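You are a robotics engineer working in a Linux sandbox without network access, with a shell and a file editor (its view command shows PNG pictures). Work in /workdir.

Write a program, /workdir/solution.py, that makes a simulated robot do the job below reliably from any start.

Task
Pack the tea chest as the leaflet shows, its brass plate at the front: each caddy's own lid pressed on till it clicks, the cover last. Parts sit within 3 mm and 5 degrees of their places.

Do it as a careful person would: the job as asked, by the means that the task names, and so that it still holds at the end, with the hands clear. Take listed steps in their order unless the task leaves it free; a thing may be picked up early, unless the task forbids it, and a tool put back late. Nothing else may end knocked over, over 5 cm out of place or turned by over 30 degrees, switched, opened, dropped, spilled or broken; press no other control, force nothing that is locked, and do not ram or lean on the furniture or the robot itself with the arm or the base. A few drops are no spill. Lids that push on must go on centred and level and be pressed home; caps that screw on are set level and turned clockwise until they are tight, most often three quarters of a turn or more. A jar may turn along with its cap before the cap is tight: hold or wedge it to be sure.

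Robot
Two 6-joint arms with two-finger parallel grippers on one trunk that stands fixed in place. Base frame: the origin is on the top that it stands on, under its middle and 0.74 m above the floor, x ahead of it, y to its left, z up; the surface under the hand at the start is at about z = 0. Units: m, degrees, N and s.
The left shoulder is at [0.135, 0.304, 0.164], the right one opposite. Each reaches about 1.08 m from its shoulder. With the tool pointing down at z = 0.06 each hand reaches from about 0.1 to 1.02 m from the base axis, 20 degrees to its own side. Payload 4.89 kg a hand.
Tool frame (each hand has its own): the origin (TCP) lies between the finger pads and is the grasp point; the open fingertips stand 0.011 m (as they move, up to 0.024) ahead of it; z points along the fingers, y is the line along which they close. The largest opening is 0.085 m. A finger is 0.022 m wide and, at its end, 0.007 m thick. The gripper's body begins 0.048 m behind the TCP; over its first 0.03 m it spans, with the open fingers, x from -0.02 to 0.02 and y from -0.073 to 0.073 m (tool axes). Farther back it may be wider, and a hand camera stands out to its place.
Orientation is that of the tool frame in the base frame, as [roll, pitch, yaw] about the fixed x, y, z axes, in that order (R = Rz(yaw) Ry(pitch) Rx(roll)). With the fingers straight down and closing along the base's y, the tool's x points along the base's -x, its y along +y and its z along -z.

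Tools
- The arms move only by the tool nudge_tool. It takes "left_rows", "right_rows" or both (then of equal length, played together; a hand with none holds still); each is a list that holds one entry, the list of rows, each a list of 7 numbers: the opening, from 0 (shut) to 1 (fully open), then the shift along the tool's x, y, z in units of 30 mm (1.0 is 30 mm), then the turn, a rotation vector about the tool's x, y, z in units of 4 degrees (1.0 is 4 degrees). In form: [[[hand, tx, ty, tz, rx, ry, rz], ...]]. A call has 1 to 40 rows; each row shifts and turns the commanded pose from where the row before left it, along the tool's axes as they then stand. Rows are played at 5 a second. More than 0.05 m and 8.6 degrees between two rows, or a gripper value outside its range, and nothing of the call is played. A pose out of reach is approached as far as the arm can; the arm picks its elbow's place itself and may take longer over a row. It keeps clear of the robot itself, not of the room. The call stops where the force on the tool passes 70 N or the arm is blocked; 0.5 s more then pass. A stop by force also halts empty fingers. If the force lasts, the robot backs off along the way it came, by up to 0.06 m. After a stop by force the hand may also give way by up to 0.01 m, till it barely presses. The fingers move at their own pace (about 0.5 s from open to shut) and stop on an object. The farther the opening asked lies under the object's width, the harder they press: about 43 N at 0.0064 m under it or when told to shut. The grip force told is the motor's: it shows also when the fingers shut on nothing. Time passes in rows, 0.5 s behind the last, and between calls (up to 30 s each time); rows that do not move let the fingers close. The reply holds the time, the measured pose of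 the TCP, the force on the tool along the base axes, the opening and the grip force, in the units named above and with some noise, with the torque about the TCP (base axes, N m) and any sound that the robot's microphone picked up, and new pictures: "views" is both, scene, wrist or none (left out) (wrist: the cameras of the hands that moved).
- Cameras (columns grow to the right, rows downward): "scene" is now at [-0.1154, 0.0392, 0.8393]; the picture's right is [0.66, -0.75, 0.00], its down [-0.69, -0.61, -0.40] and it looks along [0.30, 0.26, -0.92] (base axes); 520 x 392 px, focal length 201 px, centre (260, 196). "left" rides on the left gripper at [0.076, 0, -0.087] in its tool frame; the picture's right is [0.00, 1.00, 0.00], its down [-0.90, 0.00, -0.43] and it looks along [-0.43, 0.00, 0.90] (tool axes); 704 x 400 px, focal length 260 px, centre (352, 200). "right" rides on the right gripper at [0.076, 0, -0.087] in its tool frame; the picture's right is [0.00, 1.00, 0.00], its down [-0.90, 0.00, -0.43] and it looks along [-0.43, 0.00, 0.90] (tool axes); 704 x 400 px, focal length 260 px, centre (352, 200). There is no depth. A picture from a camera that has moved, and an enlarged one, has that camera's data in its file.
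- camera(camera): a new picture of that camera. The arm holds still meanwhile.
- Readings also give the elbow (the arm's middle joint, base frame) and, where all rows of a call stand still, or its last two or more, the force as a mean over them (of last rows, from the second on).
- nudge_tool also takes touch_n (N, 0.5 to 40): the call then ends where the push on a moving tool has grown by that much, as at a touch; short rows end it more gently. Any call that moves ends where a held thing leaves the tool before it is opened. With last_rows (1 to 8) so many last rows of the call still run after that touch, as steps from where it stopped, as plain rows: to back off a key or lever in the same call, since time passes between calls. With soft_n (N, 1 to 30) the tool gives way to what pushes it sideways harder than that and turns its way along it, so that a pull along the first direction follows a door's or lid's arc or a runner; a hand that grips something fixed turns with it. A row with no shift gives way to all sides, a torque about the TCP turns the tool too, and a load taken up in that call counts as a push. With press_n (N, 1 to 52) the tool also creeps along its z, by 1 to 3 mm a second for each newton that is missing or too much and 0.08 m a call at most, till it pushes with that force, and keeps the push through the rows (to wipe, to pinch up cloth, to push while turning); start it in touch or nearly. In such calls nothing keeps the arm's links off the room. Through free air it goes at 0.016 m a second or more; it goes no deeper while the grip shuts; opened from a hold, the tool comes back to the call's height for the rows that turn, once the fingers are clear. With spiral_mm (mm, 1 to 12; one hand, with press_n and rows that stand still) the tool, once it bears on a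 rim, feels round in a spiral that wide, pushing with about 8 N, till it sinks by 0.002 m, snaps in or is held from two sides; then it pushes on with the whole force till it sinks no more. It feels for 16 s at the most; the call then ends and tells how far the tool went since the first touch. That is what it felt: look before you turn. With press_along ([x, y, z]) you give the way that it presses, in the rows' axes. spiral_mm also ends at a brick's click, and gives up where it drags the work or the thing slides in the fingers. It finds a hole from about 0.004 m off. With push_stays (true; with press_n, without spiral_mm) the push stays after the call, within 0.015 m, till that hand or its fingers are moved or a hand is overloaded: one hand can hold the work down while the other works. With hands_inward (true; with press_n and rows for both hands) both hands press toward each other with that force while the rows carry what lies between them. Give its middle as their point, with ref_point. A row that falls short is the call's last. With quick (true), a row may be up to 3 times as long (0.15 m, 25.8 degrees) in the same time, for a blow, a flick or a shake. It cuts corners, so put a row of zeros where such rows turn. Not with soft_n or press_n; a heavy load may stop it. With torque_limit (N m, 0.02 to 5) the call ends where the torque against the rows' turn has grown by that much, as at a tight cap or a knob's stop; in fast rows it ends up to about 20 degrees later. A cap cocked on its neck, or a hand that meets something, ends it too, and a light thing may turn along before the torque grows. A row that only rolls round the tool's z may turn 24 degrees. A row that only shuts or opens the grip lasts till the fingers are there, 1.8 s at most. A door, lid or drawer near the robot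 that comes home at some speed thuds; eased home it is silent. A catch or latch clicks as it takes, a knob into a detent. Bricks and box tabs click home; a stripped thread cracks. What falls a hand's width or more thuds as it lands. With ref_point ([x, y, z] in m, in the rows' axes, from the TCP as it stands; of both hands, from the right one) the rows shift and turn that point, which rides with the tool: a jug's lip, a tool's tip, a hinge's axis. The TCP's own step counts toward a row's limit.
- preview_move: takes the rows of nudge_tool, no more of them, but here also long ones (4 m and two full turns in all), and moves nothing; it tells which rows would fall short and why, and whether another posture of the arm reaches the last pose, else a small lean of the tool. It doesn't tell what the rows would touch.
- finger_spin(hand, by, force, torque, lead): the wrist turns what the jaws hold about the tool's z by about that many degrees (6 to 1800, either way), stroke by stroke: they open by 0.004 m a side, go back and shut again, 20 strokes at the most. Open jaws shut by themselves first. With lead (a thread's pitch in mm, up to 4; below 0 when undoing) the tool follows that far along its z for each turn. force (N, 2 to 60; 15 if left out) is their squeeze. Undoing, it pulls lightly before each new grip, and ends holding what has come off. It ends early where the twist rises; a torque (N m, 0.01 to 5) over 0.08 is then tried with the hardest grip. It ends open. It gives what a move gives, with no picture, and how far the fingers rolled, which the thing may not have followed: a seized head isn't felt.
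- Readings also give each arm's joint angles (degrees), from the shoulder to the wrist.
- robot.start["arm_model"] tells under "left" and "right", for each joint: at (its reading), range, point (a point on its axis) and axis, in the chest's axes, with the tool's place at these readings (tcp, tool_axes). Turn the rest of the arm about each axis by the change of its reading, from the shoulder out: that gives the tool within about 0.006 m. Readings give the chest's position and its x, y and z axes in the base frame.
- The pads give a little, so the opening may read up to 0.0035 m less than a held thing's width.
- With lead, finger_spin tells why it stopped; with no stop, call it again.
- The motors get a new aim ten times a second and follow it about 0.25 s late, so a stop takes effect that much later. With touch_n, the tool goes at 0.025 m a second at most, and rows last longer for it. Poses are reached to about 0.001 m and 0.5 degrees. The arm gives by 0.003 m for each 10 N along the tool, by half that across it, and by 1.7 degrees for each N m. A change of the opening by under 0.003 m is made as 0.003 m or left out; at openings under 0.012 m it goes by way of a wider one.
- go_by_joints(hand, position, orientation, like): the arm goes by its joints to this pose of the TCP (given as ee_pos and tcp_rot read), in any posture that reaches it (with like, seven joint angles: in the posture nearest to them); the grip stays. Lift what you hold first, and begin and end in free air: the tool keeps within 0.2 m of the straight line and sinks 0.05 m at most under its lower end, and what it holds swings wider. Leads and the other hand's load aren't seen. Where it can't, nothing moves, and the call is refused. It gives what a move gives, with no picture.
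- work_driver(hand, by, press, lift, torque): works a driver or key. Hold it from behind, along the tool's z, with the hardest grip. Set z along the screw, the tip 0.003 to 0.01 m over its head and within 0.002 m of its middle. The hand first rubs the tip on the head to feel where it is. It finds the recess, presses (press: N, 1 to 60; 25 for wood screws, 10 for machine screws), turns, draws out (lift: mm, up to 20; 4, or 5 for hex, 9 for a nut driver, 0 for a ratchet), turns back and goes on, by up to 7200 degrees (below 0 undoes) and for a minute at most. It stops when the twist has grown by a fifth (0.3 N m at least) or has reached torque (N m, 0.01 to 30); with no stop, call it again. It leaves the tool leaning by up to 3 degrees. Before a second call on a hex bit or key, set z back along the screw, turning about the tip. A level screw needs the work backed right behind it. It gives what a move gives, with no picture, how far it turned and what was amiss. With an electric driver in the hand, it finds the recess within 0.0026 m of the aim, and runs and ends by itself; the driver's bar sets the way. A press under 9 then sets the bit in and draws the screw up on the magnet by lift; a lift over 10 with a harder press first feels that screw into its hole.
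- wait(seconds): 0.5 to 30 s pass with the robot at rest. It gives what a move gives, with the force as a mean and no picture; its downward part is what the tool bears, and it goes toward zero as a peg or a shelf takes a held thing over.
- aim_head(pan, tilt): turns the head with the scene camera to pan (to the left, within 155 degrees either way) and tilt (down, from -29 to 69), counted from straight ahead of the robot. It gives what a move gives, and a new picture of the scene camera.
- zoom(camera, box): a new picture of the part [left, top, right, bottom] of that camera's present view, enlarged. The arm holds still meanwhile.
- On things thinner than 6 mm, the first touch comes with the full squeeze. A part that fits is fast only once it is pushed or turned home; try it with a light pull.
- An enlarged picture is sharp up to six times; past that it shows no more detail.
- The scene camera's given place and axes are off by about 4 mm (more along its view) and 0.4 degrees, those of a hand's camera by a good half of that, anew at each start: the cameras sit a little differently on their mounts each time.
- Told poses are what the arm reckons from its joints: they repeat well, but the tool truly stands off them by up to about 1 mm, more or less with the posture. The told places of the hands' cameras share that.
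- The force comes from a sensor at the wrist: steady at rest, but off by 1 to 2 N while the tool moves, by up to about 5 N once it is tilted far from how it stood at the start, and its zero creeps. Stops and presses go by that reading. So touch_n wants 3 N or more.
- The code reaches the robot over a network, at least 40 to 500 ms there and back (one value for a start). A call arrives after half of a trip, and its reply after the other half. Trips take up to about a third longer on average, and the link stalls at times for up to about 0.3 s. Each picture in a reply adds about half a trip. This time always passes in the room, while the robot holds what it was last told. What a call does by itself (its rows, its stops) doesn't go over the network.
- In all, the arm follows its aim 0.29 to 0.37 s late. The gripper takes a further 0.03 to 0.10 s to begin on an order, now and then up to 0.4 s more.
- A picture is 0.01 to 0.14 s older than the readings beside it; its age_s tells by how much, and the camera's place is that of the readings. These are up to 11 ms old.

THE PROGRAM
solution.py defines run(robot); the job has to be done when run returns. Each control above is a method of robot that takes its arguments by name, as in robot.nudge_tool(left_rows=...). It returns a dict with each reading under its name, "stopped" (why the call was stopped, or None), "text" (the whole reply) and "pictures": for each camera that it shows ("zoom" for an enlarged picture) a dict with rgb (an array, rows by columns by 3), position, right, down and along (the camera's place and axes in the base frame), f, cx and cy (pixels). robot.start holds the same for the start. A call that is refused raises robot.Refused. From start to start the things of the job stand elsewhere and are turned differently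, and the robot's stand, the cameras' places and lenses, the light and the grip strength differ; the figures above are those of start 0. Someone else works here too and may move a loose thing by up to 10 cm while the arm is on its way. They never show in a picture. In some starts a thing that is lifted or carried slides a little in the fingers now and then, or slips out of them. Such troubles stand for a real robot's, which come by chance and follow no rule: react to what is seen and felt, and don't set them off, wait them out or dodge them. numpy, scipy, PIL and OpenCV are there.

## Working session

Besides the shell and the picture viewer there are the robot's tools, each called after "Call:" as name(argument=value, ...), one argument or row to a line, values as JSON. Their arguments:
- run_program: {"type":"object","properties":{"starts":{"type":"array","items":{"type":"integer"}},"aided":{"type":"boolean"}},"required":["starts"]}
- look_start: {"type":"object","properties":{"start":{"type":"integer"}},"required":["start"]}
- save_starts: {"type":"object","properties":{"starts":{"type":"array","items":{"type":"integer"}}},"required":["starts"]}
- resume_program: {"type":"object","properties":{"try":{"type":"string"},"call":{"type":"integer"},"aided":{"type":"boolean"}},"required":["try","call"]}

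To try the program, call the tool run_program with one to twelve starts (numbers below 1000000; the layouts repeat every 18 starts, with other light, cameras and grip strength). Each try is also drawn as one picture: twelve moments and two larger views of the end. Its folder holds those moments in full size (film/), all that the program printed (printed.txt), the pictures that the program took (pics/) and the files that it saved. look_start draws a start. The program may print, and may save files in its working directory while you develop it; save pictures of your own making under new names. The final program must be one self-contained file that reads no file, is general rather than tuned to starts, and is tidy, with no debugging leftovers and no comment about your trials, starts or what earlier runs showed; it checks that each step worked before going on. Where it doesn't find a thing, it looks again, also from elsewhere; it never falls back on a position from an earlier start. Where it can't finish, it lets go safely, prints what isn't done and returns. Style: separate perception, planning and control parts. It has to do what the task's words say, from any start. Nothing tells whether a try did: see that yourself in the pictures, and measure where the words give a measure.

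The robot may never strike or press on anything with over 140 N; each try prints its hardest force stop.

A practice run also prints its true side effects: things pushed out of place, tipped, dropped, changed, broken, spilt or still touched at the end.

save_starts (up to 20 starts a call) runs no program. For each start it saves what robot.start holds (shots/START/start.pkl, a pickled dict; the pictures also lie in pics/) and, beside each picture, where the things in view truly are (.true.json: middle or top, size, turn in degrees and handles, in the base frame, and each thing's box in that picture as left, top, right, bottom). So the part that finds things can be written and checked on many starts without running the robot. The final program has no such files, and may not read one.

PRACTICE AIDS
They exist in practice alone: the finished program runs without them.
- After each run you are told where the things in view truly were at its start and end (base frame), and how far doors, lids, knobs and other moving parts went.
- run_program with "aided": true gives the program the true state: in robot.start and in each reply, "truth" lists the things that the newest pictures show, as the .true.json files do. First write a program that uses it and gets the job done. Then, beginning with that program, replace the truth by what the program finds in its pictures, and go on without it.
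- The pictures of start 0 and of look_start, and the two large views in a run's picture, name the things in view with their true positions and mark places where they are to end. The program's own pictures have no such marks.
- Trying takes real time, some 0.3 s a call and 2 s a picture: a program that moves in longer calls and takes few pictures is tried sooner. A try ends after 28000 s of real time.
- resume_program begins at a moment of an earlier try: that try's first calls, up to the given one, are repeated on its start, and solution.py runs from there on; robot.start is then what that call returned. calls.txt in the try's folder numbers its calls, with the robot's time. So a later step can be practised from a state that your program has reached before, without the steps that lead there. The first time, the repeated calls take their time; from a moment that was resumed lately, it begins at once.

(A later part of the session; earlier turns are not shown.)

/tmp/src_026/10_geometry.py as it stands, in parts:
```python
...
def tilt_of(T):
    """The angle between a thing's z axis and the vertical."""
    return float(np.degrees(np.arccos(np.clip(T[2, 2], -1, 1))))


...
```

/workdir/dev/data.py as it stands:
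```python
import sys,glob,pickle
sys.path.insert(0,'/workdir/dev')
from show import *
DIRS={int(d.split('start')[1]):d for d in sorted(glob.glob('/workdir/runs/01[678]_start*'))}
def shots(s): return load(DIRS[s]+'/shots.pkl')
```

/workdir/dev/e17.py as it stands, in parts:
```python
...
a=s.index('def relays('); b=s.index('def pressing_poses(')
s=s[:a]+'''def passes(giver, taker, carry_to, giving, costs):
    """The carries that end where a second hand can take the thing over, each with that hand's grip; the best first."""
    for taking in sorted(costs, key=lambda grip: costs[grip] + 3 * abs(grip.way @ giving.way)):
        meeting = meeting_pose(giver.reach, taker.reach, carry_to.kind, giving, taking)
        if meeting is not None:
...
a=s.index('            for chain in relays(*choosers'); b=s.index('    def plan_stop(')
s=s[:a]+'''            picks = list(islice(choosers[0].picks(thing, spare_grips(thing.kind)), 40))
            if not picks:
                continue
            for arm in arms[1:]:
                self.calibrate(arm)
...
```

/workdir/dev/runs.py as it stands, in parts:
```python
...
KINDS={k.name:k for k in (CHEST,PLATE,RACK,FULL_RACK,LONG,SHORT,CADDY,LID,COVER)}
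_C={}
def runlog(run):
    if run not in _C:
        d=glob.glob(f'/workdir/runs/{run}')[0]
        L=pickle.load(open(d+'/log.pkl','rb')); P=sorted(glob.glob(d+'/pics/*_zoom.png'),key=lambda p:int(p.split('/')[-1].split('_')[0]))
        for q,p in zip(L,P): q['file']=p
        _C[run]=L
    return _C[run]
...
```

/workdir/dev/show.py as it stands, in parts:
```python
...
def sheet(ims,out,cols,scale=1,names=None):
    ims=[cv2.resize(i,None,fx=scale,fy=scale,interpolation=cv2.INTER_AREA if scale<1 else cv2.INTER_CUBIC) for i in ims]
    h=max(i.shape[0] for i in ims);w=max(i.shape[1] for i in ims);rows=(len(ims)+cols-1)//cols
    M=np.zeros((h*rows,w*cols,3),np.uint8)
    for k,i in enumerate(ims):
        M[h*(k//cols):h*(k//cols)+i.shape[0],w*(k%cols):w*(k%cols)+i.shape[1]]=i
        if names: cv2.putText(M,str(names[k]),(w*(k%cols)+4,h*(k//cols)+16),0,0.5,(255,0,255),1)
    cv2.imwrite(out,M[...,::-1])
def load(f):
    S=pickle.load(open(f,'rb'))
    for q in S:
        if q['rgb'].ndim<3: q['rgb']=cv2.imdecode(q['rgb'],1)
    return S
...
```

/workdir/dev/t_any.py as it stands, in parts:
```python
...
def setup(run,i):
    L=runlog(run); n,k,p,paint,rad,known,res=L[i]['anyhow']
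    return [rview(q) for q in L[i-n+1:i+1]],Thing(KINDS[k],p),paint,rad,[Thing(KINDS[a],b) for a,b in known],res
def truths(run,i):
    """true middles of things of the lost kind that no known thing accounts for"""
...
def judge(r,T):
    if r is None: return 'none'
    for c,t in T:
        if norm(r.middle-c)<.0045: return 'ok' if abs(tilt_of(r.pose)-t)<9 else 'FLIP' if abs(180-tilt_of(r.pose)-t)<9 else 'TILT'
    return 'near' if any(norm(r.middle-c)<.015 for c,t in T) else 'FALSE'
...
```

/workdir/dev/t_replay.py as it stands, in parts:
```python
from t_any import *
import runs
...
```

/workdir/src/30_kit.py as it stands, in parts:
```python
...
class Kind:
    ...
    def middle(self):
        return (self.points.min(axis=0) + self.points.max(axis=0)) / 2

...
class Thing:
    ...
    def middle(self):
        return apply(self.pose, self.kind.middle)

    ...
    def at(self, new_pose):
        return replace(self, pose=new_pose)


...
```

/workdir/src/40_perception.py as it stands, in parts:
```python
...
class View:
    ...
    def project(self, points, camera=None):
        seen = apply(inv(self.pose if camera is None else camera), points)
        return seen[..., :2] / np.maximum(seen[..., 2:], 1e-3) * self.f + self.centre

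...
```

```bash
cd /workdir; cat dev/runs.py dev/sub.py | cut -c1-200; ls dev; ls runs | tail -20
```

```text
from core import *
KINDS={k.name:k for k in (CHEST,PLATE,RACK,FULL_RACK,LONG,SHORT,CADDY,LID,COVER)}
_C={}
def runlog(run):
    if run not in _C:
        d=glob.glob(f'/workdir/runs/{run}')[0]
        L=pickle.load(open(d+'/log.pkl','rb')); P=sorted(glob.glob(d+'/pics/*_zoom.png'),key=lambda p:int(p.split('/')[-1].split('_')[0]))
        for q,p in zip(L,P): q['file']=p
        _C[run]=L
    return _C[run]
def rview(q):
    rgb=(cv2.imdecode(q['jpg'],1) if q.get('jpg') is not None else cv2.imread(q['file']))[...,::-1].copy(); T=q['told']
    pic=dict(rgb=rgb,position=T[:3,3],right=T[:3,0],down=T[:3,1],along=T[:3,2],f=q['f'],cx=q['centre'][0]+.5,cy=q['centre'][1]+.5)
    v=View(pic,hand_at(q['tcp'],q['gap']),np.zeros(6) if q['err'] is None else q['err']); v.rgb=rgb
    return v
def rthings(q): return {n:Thing(KINDS[k],p) for n,(k,p) in q['things'].items() if k in KINDS}
def show(items,cols=3,scale=0.8):
    sheet([rview(runlog(r)[i]).rgb for r,i in items],'/workdir/pics/a.png',cols,scale,[f"{r} #{i}" for r,i in items])
P,F,L,C,J,K,G,S=['/workdir/src/'+n+'.py' for n in ('40_perception','45_finding','50_planning','60_control','70_job','30_kit','10_geometry','20_shapes')]
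def sub(f,a,b):
    s=open(f).read(); assert s.count(a)==1,(f,s.count(a),a); open(f,'w').write(s.replace(a,b))
backup
base0.py
build.sh
caddies.pkl
cal.pkl
col.pkl
collect.py
core.py
core0.py
data.py
drops.py
e1.py
e10.py
e11.py
e12.py
e13.py
e14.py
e15.py
e16.py
e17.py
e18.py
e19.py
e2.py
e20.py
e21.py
e22.py
e23.py
e3.py
e4.py
e5.py
e6.py
e7.py
e8.py
e9.py
fall.py
found.pkl
hook.py
hook_collect.py
hook_cover.py
hook_cover2.py
hook_drop.py
hook_feas.py
hook_insert.py
hook_tap.py
ik.py
keep
lg.sh
meas_chest.py
mk.sh
mkdrop.sh
p5.pkl
probes.py
run_collect.py
run_hand.py
run_lid.py
run_phys.py
runloc.sh
runs.py
show.py
sub.py
t.py
t7.py
t_134.py
t_all.py
t_any.py
t_bare.py
t_box.py
t_cal.py
t_cal2.py
t_cal3.py
t_census.py
t_col.py
t_cov2.py
t_cover.py
t_dims.py
t_drift.py
t_feat.py
t_find.py
t_held2.py
t_lab0.py
t_loc.py
t_loc2.py
t_loc3.py
t_neg.py
t_paint.py
t_plan.py
t_plan2.py
t_plate2.py
t_press.py
t_push.py
t_rank.py
t_refit.py
t_replay.py
t_slide.py
t_sm.py
t_swing.py
t_tea.py
t_tint.py
t_wood.py
t_x.py
t_yaw.py
tr.py
unused.py
058_start178
059_start1008
059_start1009
059_start1010
059_start1012
059_start1013
059_start1014
059_start1015
059_start1016
059_start1017
059_start1018
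059_start1019
059_start1021
060_start1014
060_start1019
060_start1021
061_start1014
061_start1019
061_start114
061_start76
```

```bash
cd /workdir; cat src/70_job.py | cut -c1-200
```

```text
# ---------------------------------------------------------------- the job

SURVEY_HEIGHT = 0.36
ABOVE_FINGERS = (138, 0, 566, 243)      # the part of a hand's picture that the fingers leave free
ATTEMPTS = 10       # at each step of the job
MOVES = 7           # of things in one attempt


@dataclass
class Move:
    """An arm's carry of a thing to a seat, which is given in the axes of a named base or of the table."""
    name: str
    arm: Arm
    carry: Carry
    base: str | None
    seat: np.ndarray
    onward: "Move" = None           # the other arm's move, if that one takes the thing over in the air
    in_hand: np.ndarray = None      # the thing's pose in the tool's axes, once it is held
    tries: int = 0


class Job:
    """What is known of the table, and the steps that pack the chest."""

    def __init__(self, robot):
        self.arms = [Arm(robot, "left"), Arm(robot, "right")]
        self.refused = robot.Refused
        self.things = {}
        self.astray = {}        # for each thing that is not where it was, the stations left to look from
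        self.failed_picks = []  # where the fingertips were
        self.misses = 0         # grasps that have failed in a row
        self.move = None        # the one whose thing is in a hand
        self.labels_read = set()
        self.leaves = {}        # each caddy's pattern of tea leaves, as seen along with its label
        self.packed = set()     # let go of in the chest
        self.home = set()       # and felt or heard to be right down
        self.unchecked = LIDS   # to be looked at again before the cover hides them

    # ------------------------------------------------------------ the arms

    def other(self, arm):
        return self.arms[arm is self.arms[0]]

    def arms_for(self, *points):
        """The arms that may work at these points, the better suited first.

        Once the cover is on the arms don't change over: a shoulder could sweep against its knob.
        """
        def trouble(arm):
            distances = [arm.reach.distance(point) for point in points]
            shooing = self.other(arm).reach.station_clear_of(points) > max(self.other(arm).station, 1)
            return (sum(max(0.27 - d, d - 0.84, 0) for d in distances)
                    + 0.02 * (arm is not self.arm) + 0.04 * shooing + 0.3 * arm.holds())

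        arms = [self.arm] if "cover" in self.packed else sorted(self.arms, key=trouble)
        return [arm for arm in arms if all(0.11 < arm.reach.distance(point) < 0.97 for point in points)]

    def take(self, arm, *points):
        """Make an arm the working one, with the other one out of its way."""
        self.other(arm).park(self.other(arm).reach.station_clear_of(points))
        arm.come_back()
        self.arm = arm

    def visit(self, arm, tools, most=12):
        """Fly to each of these poses that the arm can reach, giving up after so many that it cannot."""
        for tool in tools:
            if room(hand_at(tool, arm.WIDEST), self.obstacles(arm)) < 0.008 or any(
                    room(thing, arm.reach.body(tool)) < 0.003 for thing in self.others()):
                continue
            if not arm.holds():
                arm.opening = arm.WIDEST
            if arm.try_to_fly(tool):
                yield tool
            elif (most := most - 1) == 0:
                return

    def views_from_all_sides(self, arm, thing, yaw=0.0, detail=None, framing=CLOSE):
        """Pictures of a thing from ever new sides, none of them edge-on to the detail that matters."""
        taken = []
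        fresh = (tool for tool in viewpoints(arm.reach, thing.middle, yaw, framing)
                 if all(abs(wrap(yaw_of(tool) - before)) > 55 for before in taken)
                 and not edge_on(apply(tool, HAND_CAMERA[:3, 3]), detail or thing))
        for tool in self.visit(arm, fresh):
            taken.append(yaw_of(tool))
            yield arm.look_at(thing, detail or thing) if framing is CLOSE else arm.picture(ABOVE_FINGERS)

    def calibrate(self, arm):
        """Learn once how this arm's camera sits on its mount, from pictures of the chest."""
        chest = self.things["chest"]
        if arm.mount_error is not None or arm.reach.distance(chest.place) > 0.97:
            return
        self.take(arm, chest.place)
        views = list(islice(self.views_from_all_sides(arm, chest), 3))
        found = mount_error_from(views, chest, self.others("chest"))
        if found is None:
            self.lose("chest")
        arm.mount_error = found[0]
        self.note("chest", found[1])

    # ------------------------------------------------------------ knowing where things are

    def others(self, *names):
        return [thing for name, thing in self.things.items() if name not in names]

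    def pose_of(self, name):
        return self.things[name].pose if name else np.eye(4)

    def obstacles(self, arm, but=None, points=()):
        """The things on the table, and the other arm's shoulder once it has made room at these points."""
        idle = self.other(arm)
        station = max(idle.station, idle.reach.station_clear_of(points))
        return self.others(but) + idle.reach.body(idle.reach.parked(station))

    def note(self, name, thing):
        """Keep a thing's new pose. What is packed moves with the chest, and a caddy with the lid that is on it."""
        if thing.kind is LID and name in self.home:
            caddy = self.things[caddy_for(name)]
            self.things[caddy_for(name)] = caddy.at(shifted(caddy.pose, *(thing.place - caddy.place)[:2]))
        if name == "chest":
            change = thing.pose @ inv(self.things[name].pose)
            for packed in self.packed:
                self.things[packed] = self.things[packed].at(change @ self.things[packed].pose)
            for arm in self.arms:
                arm.reach.backdrop = thing.place[0] + LEAFLETS_BEHIND_CHEST
        self.things[name] = thing
        for arm in self.arms:
            arm.travel_height = max(TRAVEL_HEIGHT, *(other.points[:, 2].max() + 0.045 for other in self.others()))

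    def survey(self, spot, yaw):
        """A wide picture from high above a spot, in a list that is empty if no arm gets there."""
        tool = hand_pose((*spot, SURVEY_HEIGHT), yaw)
        for arm in self.arms_for(tool[:3, 3]):
            self.take(arm, tool[:3, 3])
            for _ in self.visit(arm, [tool]):
                return [arm.picture(ABOVE_FINGERS)]
        return []

    def search(self, names, near=None):
        """Look over the table until all these things are found, first round a point if one is given."""
        stations = [] if near is None else [(near[:2], yaw) for yaw in (0, 70, -70)]
        census, found = Census(names, self.others(*names)), {}
        stations += [(spot, yaw) for yaw in (0, 70) for spot in SURVEY_SPOTS]
        for visited, (spot, yaw) in enumerate(stations):
            if len(found) == len(names) and (near is not None or visited >= MAIN_SPOTS):
                break
            for view in self.survey(spot, yaw):
                census.add(view)
            found = census.identify()
        for name, thing in found.items():
            before = self.things.setdefault(name, thing)
            turned = wrap(yaw_of(thing.pose) - yaw_of(before.pose), 180)
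            self.note(name, thing.at(upright(*thing.place[:2], 0, yaw_of(before.pose) + turned)))
            self.labels_read.discard(name)
        if len(found) < len(names):
            raise Setback("not found: " + ", ".join(name for name in names if name not in found))

    def mislay(self, name):
        """Note that a thing has to be looked for."""
        self.astray.setdefault(name, search_stations(self.things[name], self.things["chest"]))
        self.labels_read.discard(name)

    def lose(self, name):
        """Begin the step anew, for a thing is not where it was."""
        self.mislay(name)
        raise Setback(f"the {name} was not where it had been")

    def find_astray(self):
        """Find what has fallen or was moved, and also the neighbours that have gone with it."""
        for name in sorted(self.astray.keys() - self.packed, key=lambda name: (name != "chest", name)):
            if self.things[name].kind in (CHEST, FULL_RACK):
                self.search([name], self.things[name].place)
            else:
                missing = []
                if not any(self.locate(name, *station, missing) for station in self.astray[name]):
                    raise Setback(f"the {name} is nowhere to be seen")
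                for neighbour in list(missing):
                    self.locate(neighbour, self.things[neighbour], 0, [])
            del self.astray[name]

    def locate(self, name, guess, yaw, missing):
        """Look for a thing in any attitude round a guess, from afar and then from near; tell if it was found.

        The names of other things that the last pictures show to be out of place are left in missing.
        """
        for framing, aside, radius, convincing in ((WIDE, 0, 0.2, 1), (CLOSE, 0, 0.05, 0.72), (CLOSE, 45, 0.05, 0.65)):
            views = list(islice(self.views_of(guess, yaw + aside, framing=framing), 3))
            missing[:] = [other for other in self.loose_in(views) if other != name and not self.refit(views, other, 3)]
            guess = len(views) > 1 and find_anyhow(views, guess, paint_of(name), radius, self.others(name, *missing))
            if not guess:
                break
            if guess.support > convincing:
                self.note(name, guess)
                self.labels_read.discard(name)
                missing[:] = [other for other in missing if not self.refit(views, other, 3)]
                return True
        return False

    def loose_in(self, views):
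        """The names of the loose, standing things that two of these pictures show."""
        return [name for name, thing in self.things.items() if name not in ("chest", "rack", *self.packed)
                and thing.stands and sum(view.shows(thing.points).mean() > 0.8 for view in views) > 1]

    def refit(self, views, name, leeway, along=None, rise=0.0):
        """Bring a thing's pose up to date from pictures, and tell whether it was there.

        It may have moved so many mm across, along and upward.
        """
        thing = self.things[name]
        along = leeway if along is None else along
        loose = looseness(leeway, along, rise, yaw=0 if thing.kind in ROUND else leeway / 2)
        fitted = fit(views, thing, loose, self.others(name), thing.pose if thing.stands else pose(thing.middle))
        there = fitted is not None and fitted.support > LEAST_SUPPORT[thing.kind]
        if there:
            self.note(name, fitted)
        return there

    def views_of(self, thing, yaw=0.0, detail=None, framing=CLOSE, also=()):
        """Pictures of a thing from one side after another, by whichever arm can take them.

        None is edge-on to the detail that matters. An arm that can also work at further points goes first.
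        """
        for arm in dict.fromkeys([*self.arms_for(thing.middle, *also), *self.arms_for(thing.middle)]):
            self.calibrate(arm)
            self.take(arm, thing.middle)
            yield from self.views_from_all_sides(arm, thing, yaw, detail, framing)

    def find_front(self):
        """Turn the chest's own axes so that its brass plate is at their front."""
        for half_turn in (0, 180):
            self.note("chest", self.things["chest"].at(self.pose_of("chest") @ upright(0, 0, 0, half_turn)))
            plate = Thing(PLATE, self.pose_of("chest"))
            views = (view for aside in (-0.09, 0, 0.09)
                     for view in self.views_of(plate.at(plate.pose @ upright(0, aside)), yaw_of(plate.pose), plate))
            if any(shows_plate(view, self.things["chest"]) for view in islice(views, 2)):
                return
        self.mislay("chest")
        raise Setback("the brass plate was not seen")

    def sort_out_rack(self):
        """Tell the dividers in the rack apart."""
        for view in islice(self.views_of(self.things["rack"], yaw_of(self.pose_of("rack"))), 3):
            found = dividers_in_rack(view, self.others("rack"))
            if found:
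                self.things.update(zip(("rack", *(part.name for part in LEAFLET[:3])), found))
                return
        self.lose("rack")

    def examine(self, name):
        """Look closely at a standing thing: its place, its colour and a caddy's label."""
        thing, seen_from = self.things[name], []
        facing = yaw_of(thing.pose) if thing.kind in DIVIDERS else 0
        for earlier, view in enumerate(islice(self.views_of(thing, facing, also=[self.things["chest"].place]), 4)):
            if self.refit([view], name, 4):
                if thing.kind in ROUND and not seen_from:
                    self.check_colour(view, name)
                seen_from.append(unit(view.eye - self.things[name].place))
                if thing.kind is not CADDY or name in self.labels_read or self.read_label(view, name):
                    return
            elif earlier and not seen_from:
                break
        if not seen_from:
            self.lose(name)
        blank_side = np.degrees(np.arctan2(*np.sum(seen_from, axis=0)[1::-1]))
        self.things[name] = self.things[name].at(upright(*self.things[name].place, blank_side))

    def check_colour(self, view, name):
        thing = self.things[name]
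        thing.misfits = (thing.misfits + colour_misfits(view, thing)) / 2
        loose = {key: other for key, other in self.things.items()
                 if other.kind is thing.kind and key not in self.packed}
        self.things.update(renamed_by_paint(loose))
        self.labels_read -= {key for key in loose if self.things[key] is not loose[key]}
        if self.things[name] is not thing:
            raise Setback("that one has another colour")

    def read_label(self, view, name):
        caddy = self.things[name]
        yaw = label_yaw(view, caddy, self.others(name))
        if yaw is not None:
            self.things[name] = caddy.at(upright(*caddy.place, yaw))
            self.labels_read.add(name)
            self.leaves[name] = leaves_of(view, self.things[name])
        return yaw is not None

    # ------------------------------------------------------------ moving things

    def chooser(self, arm, name, points):
        return Chooser(arm.reach, self.obstacles(arm, name, points), self.failed_picks)

    def plan(self, name, base, seats, grips):
        """A move that takes a thing to one of these seats, or None."""
        thing, base_pose = self.things[name], self.pose_of(base)
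        goals = [base_pose @ seat for seat in seats]
        points = [thing.middle, *(goal[:3, 3] for goal in goals[:1])]
        for arm in self.arms_for(*points):
            chooser = self.chooser(arm, name, points)
            for carry in islice(chooser.carries(thing, goals, grips), 30):
< truncated lines 301-384 >
...atches(name, seats, nearest, keep_off), 4))
        return next(filter(None, moves), None)

    def options(self, part):
        """Moves for a part, the better first: to its seat, to where it stands free, or of what is in its way."""
        name, thing = part.name, self.things[part.name]
        yield self.plan_to_seat(part)
        yield self.plan_twin_to_seat(part)
        if thing.kind in DIVIDERS:
            yield self.plan_stop(name, "rack", seats_in_rack(thing, self.things["rack"], self.others(name, "rack")))
        elif can_be_gripped(thing, self.others(name)):
            yield self.plan_to_table(name)
        space = working_space(thing)
        crowding = {key: room(other, [space]) for key, other in self.things.items()
                    if other.kind in (*ROUND, COVER) and key not in (name, *self.packed)}
        for neighbour in sorted(crowding, key=crowding.get):
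            if crowding[neighbour] < 0.01:
                if self.things[neighbour].stands:
                    self.examine(neighbour)
                yield self.plan_to_table(neighbour, keep_off=[space])

    def grasp(self, move):
        """Close the fingers on a thing, after a last look from just above it."""
        name, arm, grip = move.name, move.arm, move.carry.grip
        arm.opening = grip.opening
        self.failed_picks.append(grip.fingertips(self.things[name]))        # until it has worked
        near = backed_off(move.carry.pick, APPROACH)
        arm.fly(at_height(near, max(near[2, 3], 0.105)))
        thing = self.things[name]
        seen_edge_on = thing.kind in DIVIDERS and thing.stands
        if not self.refit([arm.look_at(thing)], name, 2, along=0.3 if seen_edge_on else None):
            self.lose(name)
        move.carry = replace(move.carry, thing=self.things[name])
        near = backed_off(move.carry.pick, APPROACH)
        try:
            arm.go(at_height(near, arm.aim[2, 3]))
            arm.go(near, touch_n=6)
            arm.close_on(move.carry.pick, grip)
        except Setback:
            self.misses += 1
            self.mislay(name)
            arm.let_go(grip.opening)
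            raise
        self.misses = 0
        self.failed_picks.pop()
        move.in_hand = centred_between_fingers(inv(arm.tool) @ self.pose_of(name) @ grip.righting, grip)
        self.move = move

    def fetch(self, part):
        """Take a part in hand for its seat or, if no arm can carry it there, begin a detour."""
        if not self.things[part.name].stands:
            self.mislay(part.name)
        self.find_astray()
        if self.things[part.name].stands:
            while part.kind is COVER and self.unchecked:
                self.check_seated(self.unchecked[0])
                self.unchecked = self.unchecked[1:]
            self.examine(part.name)
        elif self.misses > 2 and self.nudge_free(part.name, (0.045, 0.03)):
            return
        move = next(filter(None, self.options(part)), None)
        if move:
            self.grasp(move)
        elif not self.nudge_free(part.name, (0.015, 0.03, 0.045)):
            self.mislay(part.name)
            raise Setback("no arm can carry it")

    def nudge_free(self, name, distances):
        """Push a divider out of a corner, by the first of these distances that will do; tell whether an arm could."""
        divider = self.things[name]
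        for arm in self.arms_for(divider.middle) if divider.kind in DIVIDERS else ():
            for start, end in islice(self.chooser(arm, name, [divider.middle]).nudges(divider, distances), 12):
                self.take(arm, divider.middle)
                if arm.try_to_fly(at_height(start, 0.12)):
                    self.misses = 0
                    self.mislay(name)
                    nudge(arm, start, end)
                    arm.rise()
                    return True
        return False

    def goal(self):
        return self.pose_of(self.move.base) @ self.move.seat

    def measure_load(self, *also_shown):
        """See how the load sits in the hand, and give the picture."""
        move, arm = self.move, self.move.arm
        thing = self.things[move.name].at(arm.tool @ move.in_hand)
        view = arm.look_at(thing, *also_shown)
        held = fit_held(view, thing, arm.tool)
        if held is None:
            raise Setback(f"the {move.name} was not seen in the hand")
        self.things[move.name], move.in_hand = held, inv(arm.tool) @ held.pose
        return view

    def hand_over(self):
        """Pass the load to the other hand, in free air."""
        move, onward = self.move, self.move.onward
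        giver, taker, grip = move.arm, onward.arm, onward.carry.grip
        giver.rise(move.carry.height)
        self.take(giver, MEETING_POINT)
        giver.fly(move.carry.drop, move.carry.height)
        self.measure_load()
        pick = grip.pick(self.things[move.name])
        taker.come_back()
        taker.opening = grip.opening
        taker.fly(backed_off(pick, 2 * APPROACH))
        try:
            taker.go(backed_off(pick, APPROACH))
            taker.close_on(pick, grip)
        except Setback:
            taker.let_go(grip.opening, 2 * APPROACH)
            raise
        onward.in_hand = centred_between_fingers(inv(taker.tool) @ self.pose_of(move.name), grip)
        self.move = onward
        giver.let_go(move.carry.grip.release_opening, 2 * APPROACH)
        self.take(taker, MEETING_POINT)

    def bring_over(self):
        """Carry the load to where the camera sees both it and its goal, and measure both there."""
        move, goal = self.move, self.goal()
        arm, height = move.arm, move.carry.height
        arm.rise(height)
        self.take(arm, goal[:3, 3])
        above = at_height(goal @ move.carry.grip.tool, height + 0.015)
        ahead = shifted(above, *(-0.035 * unit(above[:2, 0])))
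        if not any(arm.try_to_fly(tool, height) for tool in (ahead, above) if np.isfinite(arm.reach.strain(tool))):
            raise Setback("its goal is out of reach")
        view = self.measure_load(self.things[move.base] if move.base else self.things[move.name].at(goal))
        base_seen = move.base and self.refit([view], move.base, 2, rise=0.7 * (move.base == "chest"))
        if not base_seen and move.base not in (None, "rack"):
            self.lose("chest")

    def set_down(self, goal, rims=()):
        """Lower the load to a goal and let go of it. Tell how far above the goal it came to rest."""
        move, arm = self.move, self.move.arm
        arm.go(at_height(goal @ inv(move.in_hand), min(arm.aim[2, 3], move.carry.height)))
        arm.sounds = ""
        height = Feeler(arm, self.things[move.name].kind, move.in_hand, goal).lower(rims)
        self.release(goal)
        return height

    def release(self, resting_pose):
        move, arm = self.move, self.move.arm
        self.note(move.name, self.things[move.name].at(resting_pose))
        self.move = None
        arm.follow(line(arm.aim, at_height(arm.aim, arm.tool[2, 3] - 0.0005)))
        arm.let_go(move.carry.grip.release_opening)

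    def deliver(self):
        """Take the load to its goal. After two failures it is put down, to be gripped afresh."""
        move = self.move
        kind = move.carry.thing.kind
        move.tries += 1
        if move.tries > 2:
            self.put_down()
        elif move.onward:
            self.hand_over()
        else:
            self.bring_over()
            height = self.set_down(self.goal(), {None: (), "rack": (BARS,)}.get(move.base, RIMS[kind]))
            if move.base not in (None, "rack"):
                self.packed.add(move.name)
                if move.arm.heard_click() or (kind is not LID and height < SEATED_WITHIN) or kind is CADDY:
                    self.home.add(move.name)

    def put_down(self):
        """Put the load back where it stood or, if it did not stand anywhere, on bare table."""
        move, arm = self.move, self.move.arm
        origin = move.carry.thing
        self.failed_picks.append(move.carry.grip.fingertips(origin))
        goal, rims = origin.pose, (BARS,) if origin.kind in DIVIDERS else ()
        if not origin.stands:
            seat = stood(origin.kind, FINGERS_DOWN @ move.in_hand[:3, :3])
            patch = next(self.bare_patches(move.name, [seat], [arm.reach]), None)
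            goal, rims = at_height(goal, min(goal[2, 3], 0.05)) if patch is None else patch @ seat, ()
        self.take(arm, goal[:3, 3])
        arm.fly(at_height(goal @ inv(move.in_hand), move.carry.height), move.carry.height)
        self.leave(goal, rims)
        self.mislay(move.name)

    def leave(self, goal, rims=()):
        """Set the load down, and let go of it even if it comes to rest short of its goal."""
        try:
            self.set_down(goal, rims)
        except Setback:
            if not (self.move and self.move.arm.holds()):
                raise
            self.release(self.move.arm.tool @ self.move.in_hand)

    def press_home(self, part):
        """Press a lid until it clicks, or push another part down until its top is where it belongs."""
        thing = self.things[part.name]
        top = apply(thing.pose, (0, 0, part.kind.points[:, 2].max()))
        for arm in self.arms_for(top):
            self.take(arm, top)
            for tool in pressing_poses(arm.reach, top, yaw_of(arm.tool))[:12]:
                lift = 0.02 if part.kind is LID else 0.035
                if arm.can_work_at(tool) and arm.try_to_fly(shifted(tool, dz=lift), tool[2, 3] + lift):
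                    height = press_down(arm, tool, (15, 25, 35, 45, 52) if part.kind is LID else (10,))
                    arm.get_clear(backed_off(arm.aim, APPROACH))
                    if arm.heard_click() if part.kind is LID else height < SEATED_WITHIN:
                        self.home.add(part.name)
                        return
                    self.unpack(part)
                    raise Setback("it did not go home")
        raise Setback("no arm can press it")

    def unpack(self, part):
        self.packed.discard(part.name)
        self.home.discard(part.name)
        self.mislay(part.name)

    def centre(self, part):
        """Set a caddy right in its cell, if an arm can get at it. One with a lid is shifted by that."""
        as_it_is_turned = (inv(self.pose_of("chest")) @ self.pose_of(part.name))[:3, :3]
        seat = pose(part.seat[:3, 3], as_it_is_turned) if part.kind is LID else part.seat
        move = self.plan(part.name, "chest", [seat], GRIPS[part.kind])
        if move:
            self.grasp(move)
            move.arm.rise(move.arm.aim[2, 3] + 0.003)
            self.leave(self.goal())

    def miss_from_seat(self, part):
        """By how many mm a packed part misses its seat (a caddy: or degrees, if more); None if it is not seen."""
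        name = part.name
        for view in islice(self.views_of(self.things["chest"], 30, self.things[name]), 3):
            if part.kind is COVER or self.refit([view], "chest", 2, rise=0.7):
                seat, askew = self.pose_of("chest") @ part.seat, 0
                self.things[name] = self.things[name].at(at_height(self.pose_of(name), seat[2, 3]))
                if self.refit([view], name, 1.5, along=0 if part.kind in DIVIDERS else None):
                    if part.kind is CADDY:
                        self.things[name] = turned_by_leaves(view, self.things[name], self.leaves[name])
                        askew = abs(wrap(yaw_of(self.pose_of(name)) - yaw_of(seat)))
                    return max(apart(self.pose_of(name), seat) / MM, askew)
        return None

    def check_seated(self, part):
        """Look at a packed part, and set it right or have it packed anew. A lid that has clicked stays on."""
        for tolerance in (1.8, 2.2, 2.6) if part.kind in ROUND else (2.6,):
            miss = self.miss_from_seat(part)
            if part.kind is LID if miss is None else miss < tolerance:
                return
            if miss is None or part.kind not in ROUND:
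                self.unpack(part)
                break
            self.centre(part)
        raise Setback("it was not seen in its seat")

    # ------------------------------------------------------------ the whole job

    def take_stock(self):
        names = ["chest", "rack", *(part.name for part in LEAFLET if part.kind not in DIVIDERS)]
        self.find_astray()
        unknown = [name for name in names if name not in self.things]
        if unknown:
            for arm in self.arms if "chest" in self.things else ():
                self.calibrate(arm)
            self.search(unknown)
        self.find_front()
        self.examine("cover")       # it may stand within a finger's width of the dividers
        self.sort_out_rack()

    def install(self, part):
        """Go on with a part from whatever state it is in, until it is seen in its seat."""
        for _ in range(MOVES):
            if not self.move and part.name not in self.packed:
                self.fetch(part)
            if self.move:
                self.find_astray()
                self.deliver()
        if part.name not in self.packed:
            raise Setback("it did not get to its seat")
        if part.name not in self.home:
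            self.press_home(part)
        self.check_seated(part)

    def recover(self):
        """Bring the working hand up into free air, and note it if its load has slipped out."""
        move = self.move
        if move and not move.arm.holds():
            slipped = move.arm.tool @ move.in_hand
            beneath = [place for place in (move.carry.thing.pose, self.goal())
                       if apart(place, slipped) < 0.01 and place[2, 3] < 0.1]
            self.things[move.name] = self.things[move.name].at([*beneath, upright(*slipped[:2, 3])][0])
            self.mislay(move.name)
            self.move, self.unchecked = None, LIDS
        for arm in self.arms:
            arm.rise(self.move.carry.height if self.move and arm is move.arm else None)

    def persist(self, title, step, *arguments):
        """Try a step until it works, and tell whether it did."""
        for _ in range(ATTEMPTS):
            try:
                self.recover()
                step(*arguments)
                return True
            except (Setback, self.refused) as setback:
                print(f"{title}: {setback}")
        return False

    def withdraw(self):
        if self.move:
            self.put_down()
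        self.arm.opening = Arm.WIDEST
        self.arm.rise(0.3)

    def pack(self):
        """Follow the leaflet step by step."""
        steps = list(LEAFLET)
        if self.persist("taking stock", self.take_stock):
            while steps and self.persist(steps[0].name, self.install, steps[0]):
                del steps[0]
        self.persist("withdrawing", self.withdraw)
        if steps:
            print("Not done:", ", ".join(part.name for part in steps))
        else:
            print("The tea chest is packed.")


def run(robot):
    Job(robot).pack()
```

```bash
cd /workdir; cat dev/t_any.py | cut -c1-200; grep -n "anyhow\|found\|moved\|not where" runs/061_start76/printed.txt | head; grep -n "def tints" -A22 src/4*.py | cut -c1-200
```

```text
"""Replay recorded find_anyhow calls; python3 t_any.py 'list expr of case numbers' [v]"""
from runs import *
import sys,os
def cases(runs):
    out=[]
    for run in runs:
        for i,q in enumerate(runlog(run)):
            if 'anyhow' in q and q.get('jpg') is not None: out.append((run,i))
    return out
def setup(run,i):
    L=runlog(run); n,k,p,paint,rad,known,res=L[i]['anyhow']
    return [rview(q) for q in L[i-n+1:i+1]],Thing(KINDS[k],p),paint,rad,[Thing(KINDS[a],b) for a,b in known],res
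def truths(run,i):
    """true middles of things of the lost kind that no known thing accounts for"""
    L=runlog(run); n,k,p,paint,rad,known,res=L[i]['anyhow']
    key={'caddy':'tea caddy','lid':'caddy lid'}.get(k,k); T=[]
    for q in L[i-n+1:i+1]:
        for t in q['truth'] or []:
            c=np.array(t['centre'])
            if key in t['name'] and all(norm(c-x[0])>.004 for x in T) and all(a!=k or norm(Thing(KINDS[a],b).middle-c)>.008 for a,b in known): T.append((c,t['tilt']))
    return T
def judge(r,T):
    if r is None: return 'none'
    for c,t in T:
        if norm(r.middle-c)<.0045: return 'ok' if abs(tilt_of(r.pose)-t)<9 else 'FLIP' if abs(180-tilt_of(r.pose)-t)<9 else 'TILT'
    return 'near' if any(norm(r.middle-c)<.015 for c,t in T) else 'FALSE'
if __name__=='__main__':
    C=cases(sorted(os.path.basename(d) for d in glob.glob('/workdir/runs/03[34]_*')))
    from collections import Counter
    S=Counter()
    for n,(run,i) in enumerate(C):
        nn,k,p,paint,rad,known,res=runlog(run)[i]['anyhow']; T=truths(run,i); lost=Thing(KINDS[k],p)
        d=min([norm(c[:2]-lost.middle[:2]) for c,t in T],default=9)
        S[rad,k[:5],'in' if d<rad else 'out',judge(res is not None and lost.at(res) or None,T)]+=1
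    print(len(C)); [print(k,v) for k,v in sorted(S.items())]
src/45_finding.py:92:def tints(view, thing, points, others=()):
src/45_finding.py-93-    """The tints at those of a thing's points that are in sight."""
src/45_finding.py-94-    points = apply(thing.pose, points)
src/45_finding.py-95-    return tint_of(view, view.colours(points)[view.shows(points, [thing, *others])])
src/45_finding.py-96-
src/45_finding.py-97-
src/45_finding.py-98-def tint(view, thing, points):
src/45_finding.py-99-    seen = tints(view, thing, points)
src/45_finding.py-100-    return np.median(seen, axis=0) if len(seen) else np.full(3, np.nan)
src/45_finding.py-101-
src/45_finding.py-102-
src/45_finding.py-103-def grain(view, thing, z):
src/45_finding.py-104-    """How speckled a round thing's top is: tea leaves are, paint is not."""
src/45_finding.py-105-    rings = [apply(thing.pose, ring(radius * MM, z, 90)) for radius in (9, 11, 13, 15, 17)]
src/45_finding.py-106-    grey = view.colours(np.array(rings)).mean(axis=-1)
src/45_finding.py-107-    return np.abs(grey - np.roll(grey, 4, axis=1)).mean() / (grey.mean() + 10)
src/45_finding.py-108-
src/45_finding.py-109-
src/45_finding.py-110-LEAST_SUPPORT = {CHEST: 0.55, FULL_RACK: 0.6, RACK: 0.55, LONG: 0.5, SHORT: 0.5, CADDY: 0.6, LID: 0.7, COVER: 0.68}
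src/45_finding.py-111-
src/45_finding.py-112-
src/45_finding.py-113-def looks_like(view, thing):
src/45_finding.py-114-    """Whether a fitted outline also has the looks of its kind."""
```

```bash
cd /workdir; cat dev/core.py | head -20; cat dev/hook.py | cut -c1-200; cat > dev/t_lidup.py <<'E'
from t_any import *
from collections import Counter
runs=sorted(os.path.basename(d) for d in glob.glob('/workdir/runs/0*') if os.path.exists(d+'/log.pkl'))
out=[]
for run in runs:
    if int(run[:3])<33: continue
    try: L=runlog(run)
    except Exception as e: print(run,'ERR',e); continue
    for i,q in enumerate(L):
        if 'anyhow' in q and q['anyhow'][1]=='lid':
            n,k,p,paint,rad,known,res=q['anyhow']; lost=Thing(KINDS[k],p)
            try: T=truths(run,i)
            except Exception as e: T=[]
            r=None if res is None else lost.at(res)
            out.append((run,i,rad,judge(r,T),None if r is None else round(tilt_of(r.pose)),[round(t) for c,t in T],q.get('jpg') is not None))
    del _C[run]
for o in out: print(o)
pickle.dump(out,open('/workdir/dev/lidcases.pkl','wb'))
E
sed -i 's/^from t_any import \*/from t_any import *\nfrom runs import _C/' dev/t_lidup.py; cd dev; timeout 500 python3 t_lidup.py 2>&1 | cut -c1-200 | tail -70
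```

```text
import sys,glob,time;sys.path.insert(0,'/workdir/dev')
for f in sorted(glob.glob('/workdir/src/[0-4]*.py')): exec(compile(open(f).read(),f,'exec'))
from data import DIRS,shots,load,sheet
import pickle
np.set_printoptions(precision=2,suppress=True,linewidth=170)
def mkview(q,err=None): return View(q,hand_at(q['tcp'],q['gap']),np.zeros(6) if err is None else err)
def truth(s,q=None):
    T=pickle.load(open(DIRS[s]+'/truth.pkl','rb')) if s!=17 else {}
    ts=list(T.values()) if T else [t for q2 in shots(s) for t in q2['truth']]
    D={t['name']+(str(t['centre'][0]) if 'short' in t['name'] else ''):t for t in ts}
    if q: D.update({t['name']+(str(t['centre'][0]) if 'short' in t['name'] else ''):t for t in q['truth']})
    W={}
    for n,t in D.items():
        k={'long':LONG,'short':SHORT}.get(n.split()[0]) or (CADDY if 'tea caddy' in n else LID if 'caddy lid' in n else COVER if 'cover' in n else None)
        if k: W[n]=Thing(k,upright(*t['centre'][:2],t['foot_top_z'][0],t['yaw']+90));W[n].colour=n.split()[0]
    x,y=W['long divider'].place[:2]
    W['chest']=Thing(CHEST,upright(x,y-0.235));W['rack']=Thing(RACK,upright(x-0.04,y))
    return W
def overlay(v,things,k=2,others=()):
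    im=cv2.resize(v.image.clip(0,255).astype('u1'),None,fx=k,fy=k,interpolation=cv2.INTER_CUBIC)


# ======== dev hook ========
import pickle as _pk, traceback as _tb, time as _time
np.set_printoptions(precision=1, suppress=True, linewidth=200)
_LOG = open('log.txt', 'w'); _S = dict(t=0, n=0, pics=0, truth=None, job=None); _SHOTS = []; _T = {}; _TMAX = 2400
def _log(*a):
    print(f"[{_S['n']} {_S['t']:.0f}s]", *a, file=_LOG, flush=True)
class _Robot:
    def __init__(s, r): s.r = r; s.start = r.start; s.Refused = r.Refused
    def __getattr__(s, name):
        f = getattr(s.r, name)
        def call(**k):
            if _S['t'] > _TMAX: print('TIME CAP'); raise SystemError
            t0, s0 = _time.time(), _S['t']; r = f(**k); _S['n'] += 1; _S['t'] = r.get('time') or _S['t']
            a = _T.setdefault(name + ('/short' if name == 'nudge_tool' and _S['t'] - s0 < 2.6 else ''), [0, 0, 0]); a[0] += 1; a[1] += _time.time() - t0; a[2] += _S['t'] - s0
            if r.get('pictures'): _S['truth'] = r.get('truth'); _S['pics'] += 1; _S['rgb'] = list(r['pictures'].values())[0]['rgb']
            if name == 'preview_move' and 'every row' not in r['text']: _log('   preview', list(k)[0][:1], r['text'][r['text'].find('(row'):][:70])
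            if name != 'preview_move' and 'out of reach' in r['text']: _log('   REACH', r['text'][r['text'].find('out of reach'):][:130])
            if r.get('stopped') or r.get('heard'): _log('   stopped', str(r.get('stopped'))[:110], 'heard', r.get('heard'), 'gap', r.get('left_finger_gap'), r.get('right_finger_gap'))
            return r
        return call
def _p(T): return f"({T[0,3]*1000:.1f},{T[1,3]*1000:.1f},{T[2,3]*1000:.1f} y{yaw_of(T):.1f} t{min(tilt_of(T),180-tilt_of(T)):.1f})"
def _err(t):
    key = {'chest': 'tea chest', 'caddy': 'tea caddy', 'lid': 'caddy lid'}.get(t.kind.name, t.kind.name)
    c = [q for q in _S['truth'] or [] if key in q['name']]
    if not c: return ''
    q = min(c, key=lambda q: norm(q['centre'] - t.middle))
    return f"err{(t.middle - q['centre']) * 1000} dyaw {wrap(yaw_of(t.pose) - q['yaw'] - 90, 360 if t.kind is CADDY else 180):.1f} TILT {q['tilt']} {q['name'].split()[0]}"
_fit = fit
def fit(view, thing, loose, others=(), pivot=None):
    import sys
    r = _fit(view, thing, loose, others, pivot); who = sys._getframe(1).f_code.co_name
    if who not in ('<listcomp>', '<genexpr>', 'find_all', 'dividers_in_rack', 'fit_freely', 'fit_level') and (len(view) == 1 or not r or r.support < .6):
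        _log(f"  fit#{len(_SHOTS)-1}", who, thing.kind.name, r and f"{r.support:.2f} {_p(r.pose)} moved{(r.middle - thing.middle) * 1000} {_err(r)}")
        _SHOTS[-1]['fits'].append((thing.kind.name, thing.pose, loose, pivot, r and r.pose, [(o.kind.name, o.pose) for o in others]))
    return r
_fa = find_anyhow
def find_anyhow(views, lost, paint, radius, known):
    r = _fa(views, lost, paint, radius, known)
    _log('  ANYHOW', lost.kind.name, radius, 'round', np.round(lost.middle * 1000), r and f"s{r.support:.2f} at {r.middle * 1000} tilt {tilt_of(r.pose):.0f} {_err(r)}")
    _SHOTS[-1]['anyhow'] = (len(views), lost.kind.name, lost.pose, paint, radius, [(o.kind.name, o.pose) for o in known], r and r.pose)
    return r
_picture = Arm.picture
def _pic(s, box):
    v = _picture(s, box)
    _SHOTS.append(dict(jpg=cv2.imencode('.jpg', _S['rgb'][..., ::-1], [cv2.IMWRITE_JPEG_QUALITY, 97, cv2.IMWRITE_JPEG_SAMPLING_FACTOR, cv2.IMWRITE_JPEG_SAMPLING_FACTOR_444])[1] if len(_SHOTS) < 230 el
                       things={n: (t.kind.name, t.pose) for n, t in _S['job'].things.items()}))
    _log(f" picture#{len(_SHOTS)-1}", s.side, _p(s.tool), f"f{v.f:.0f}")
    return v
Arm.picture = _pic
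_follow = Arm.follow
def _f(s, poses, **k):
    r = _follow(s, poses, **k)
    if poses and (len(poses) > 1 and poses[-1] is poses[-2] or k): _log('      at', _p(s.tool), 'aim', poses[-1][:3, 3] * 1000, 'F', s.force, *k.values())
    return r
Arm.follow = _f
def _wrap(name):
    f = getattr(Job, name)
    def g(s, *a, **k):
        _log(name, *[getattr(x, 'name', None) or getattr(x, 'side', None) or (x if isinstance(x, str) else '') for x in a])
        try: r = f(s, *a, **k)
        except Setback as e: _log('SETBACK', name, e); raise
        m = r if name in ('plan', 'plan_relay') else None
        while m:
            _log('  ->', m.arm.side, 'pick', _p(m.carry.pick), 'drop', _p(m.carry.drop), 'w', m.carry.grip.width, 'open', round(m.carry.grip.opening, 3), 'G' * m.carry.grip.grounded, 'righting', round
            m = m.onward
        if name == 'grasp': _log('  gap', a[0].arm.gap)
        if name in ('set_down', 'miss_from_seat'): _log('  =>', name, r and round(r * (1000 if name == 'set_down' else 1), 1))
        if name == 'read_label': _log('  label', r, _err(s.things[a[1]]))
        return r
    setattr(Job, name, g)
for _n in ('search', 'examine', 'plan', 'plan_to_table', 'locate', 'mislay', 'grasp', 'read_label', 'bring_over', 'check_seated', 'miss_from_seat', 'set_down', 'put_down', 'plan_relay', 'hand_over', '
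    if hasattr(Job, _n): _wrap(_n)
_init = Job.__init__
def _i(s, robot): _S['job'] = s; _init(s, robot)
Job.__init__ = _i
_run = run
def run(robot):
    t0 = _time.time()
    try: _run(_Robot(robot))
    except SystemError: pass
    except Exception: _log(_tb.format_exc()); print(_tb.format_exc()[-200:])
    finally:
        _pk.dump(_SHOTS, open('log.pkl', 'wb'))
        _log({k: [round(x) for x in v] for k, v in _T.items()}); _log('END', sorted(_S['job'].home), f"real {_time.time()-t0:.0f} cpu {_time.process_time():.0f}")
        print(len(_S['job'].home), 'done', f"real {_time.time()-t0:.0f} cpu {_time.process_time():.0f} sim {_S['t']:.0f} calls {_S['n']} pics {_S['pics']}")
('040_start73', 64, 0.2, 'FALSE', 180, [], True)
('040_start73', 67, 0.05, 'FALSE', 0, [], True)
('040_start79', 69, 0.2, 'FALSE', 0, [], True)
('040_start79', 72, 0.05, 'FALSE', 0, [], True)
('047_start103', 59, 0.2, 'FALSE', 180, [], True)
('047_start103', 62, 0.05, 'FALSE', 4, [], True)
('047_start98', 60, 0.2, 'FALSE', 0, [], True)
('047_start98', 63, 0.05, 'FALSE', 0, [], True)
('049_start112', 64, 0.2, 'FALSE', 0, [], True)
('049_start112', 67, 0.05, 'FALSE', 0, [], True)
('049_start113', 64, 0.2, 'FALSE', 0, [], True)
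('049_start113', 67, 0.05, 'FALSE', 0, [], True)
('049_start79', 89, 0.2, 'FALSE', 0, [], True)
('049_start79', 92, 0.05, 'FALSE', 3, [], True)
('049_start98', 59, 0.2, 'FALSE', 0, [], True)
('049_start98', 62, 0.05, 'FALSE', 0, [], True)
('051_start116', 86, 0.2, 'FALSE', 0, [], True)
('051_start116', 89, 0.05, 'FALSE', 0, [], True)
('051_start119', 105, 0.2, 'FALSE', 180, [], True)
('051_start119', 108, 0.05, 'FALSE', 180, [], True)
('051_start120', 97, 0.2, 'FALSE', 180, [], True)
('051_start120', 100, 0.05, 'FALSE', 180, [], True)
('051_start120', 107, 0.2, 'FALSE', 180, [], True)
('051_start120', 110, 0.05, 'FALSE', 0, [], True)
('051_start121', 36, 0.2, 'FALSE', 0, [], True)
('051_start121', 39, 0.05, 'FALSE', 3, [], True)
('051_start121', 81, 0.2, 'FALSE', 0, [], True)
('051_start121', 84, 0.05, 'FALSE', 0, [], True)
('051_start121', 93, 0.2, 'FALSE', 180, [], True)
('051_start121', 96, 0.05, 'FALSE', 180, [], True)
('051_start121', 119, 0.2, 'FALSE', 0, [], True)
('051_start121', 122, 0.05, 'FALSE', 0, [], True)
('053_start115', 53, 0.2, 'FALSE', 0, [], True)
('053_start115', 56, 0.05, 'FALSE', 180, [], True)
('053_start115', 59, 0.2, 'FALSE', 0, [], True)
('053_start115', 62, 0.05, 'FALSE', 0, [], True)
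('053_start115', 94, 0.2, 'FALSE', 0, [], True)
('053_start115', 97, 0.05, 'FALSE', 3, [], True)
('053_start115', 109, 0.2, 'FALSE', 0, [], True)
('053_start115', 112, 0.05, 'FALSE', 0, [], True)
('053_start115', 125, 0.2, 'FALSE', 0, [], True)
('053_start115', 128, 0.05, 'FALSE', 0, [], True)
('053_start118', 83, 0.2, 'FALSE', 29, [], True)
('053_start118', 86, 0.05, 'FALSE', 31, [], True)
('053_start122', 75, 0.2, 'FALSE', 0, [], True)
('053_start122', 78, 0.05, 'FALSE', 0, [], True)
('053_start122', 95, 0.2, 'FALSE', 0, [], True)
('053_start122', 98, 0.05, 'FALSE', 0, [], True)
('053_start124', 80, 0.2, 'FALSE', 0, [], True)
('053_start124', 83, 0.05, 'FALSE', 0, [], True)
('053_start124', 98, 0.2, 'FALSE', 180, [], True)
('053_start124', 101, 0.05, 'FALSE', 180, [], True)
('053_start126', 101, 0.2, 'FALSE', 0, [], True)
('053_start126', 104, 0.05, 'FALSE', 2, [], True)
('053_start126', 112, 0.2, 'FALSE', 180, [], True)
('053_start126', 115, 0.05, 'FALSE', 180, [], True)
('057_start164', 75, 0.2, 'FALSE', 0, [], True)
('057_start164', 78, 0.05, 'FALSE', 3, [], True)
('057_start165', 74, 0.2, 'FALSE', 0, [], True)
('057_start165', 77, 0.05, 'FALSE', 0, [], True)
('057_start171', 61, 0.2, 'FALSE', 0, [], True)
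('057_start171', 64, 0.05, 'FALSE', 0, [], True)
('057_start174', 66, 0.2, 'FALSE', 0, [], True)
('057_start174', 69, 0.05, 'FALSE', 3, [], True)
('061_start114', 74, 0.2, 'FALSE', 180, [], True)
('061_start114', 77, 0.05, 'FALSE', 3, [], True)
('061_start76', 59, 0.2, 'FALSE', 180, [], True)
('061_start76', 62, 0.05, 'FALSE', 177, [], True)
('061_start76', 73, 0.2, 'FALSE', 180, [], True)
('061_start76', 76, 0.05, 'FALSE', 180, [], True)
```

```bash
cd /workdir/dev; cat > t_lidup2.py <<'E'
from t_any import *
from runs import _C
cs=[c for c in pickle.load(open('lidcases.pkl','rb')) if c[2]==0.05]
data=[]; ims=[]; labs=[]
for n,(run,i,*_) in enumerate(cs):
    views,lost,paint,rad,known,res=setup(run,i); L=runlog(run)
    r=lost.at(res)
    v=views[-1]; c=v.project(r.middle[None])[0]; s=int(v.f*0.05/norm(v.eye-r.middle))
    im=cv2.copyMakeBorder(v.rgb,s,s,s,s,cv2.BORDER_CONSTANT)[int(c[1]):int(c[1])+2*s,int(c[0]):int(c[0])+2*s]
    ims.append(cv2.resize(im,(170,170))); labs.append(f"{n} t{tilt_of(res):.0f}")
    nn=L[i]['anyhow'][0]
    data.append((run,i,L[i-nn+1:i+1])); del _C[run]
pickle.dump(data,open('liddata.pkl','wb'))
sheet(ims,'/workdir/pics/a.png',7,1,labs)
E
python3 t_lidup2.py 2>&1 | tail -5 | cut -c1-200
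```

```text
(no output)
```

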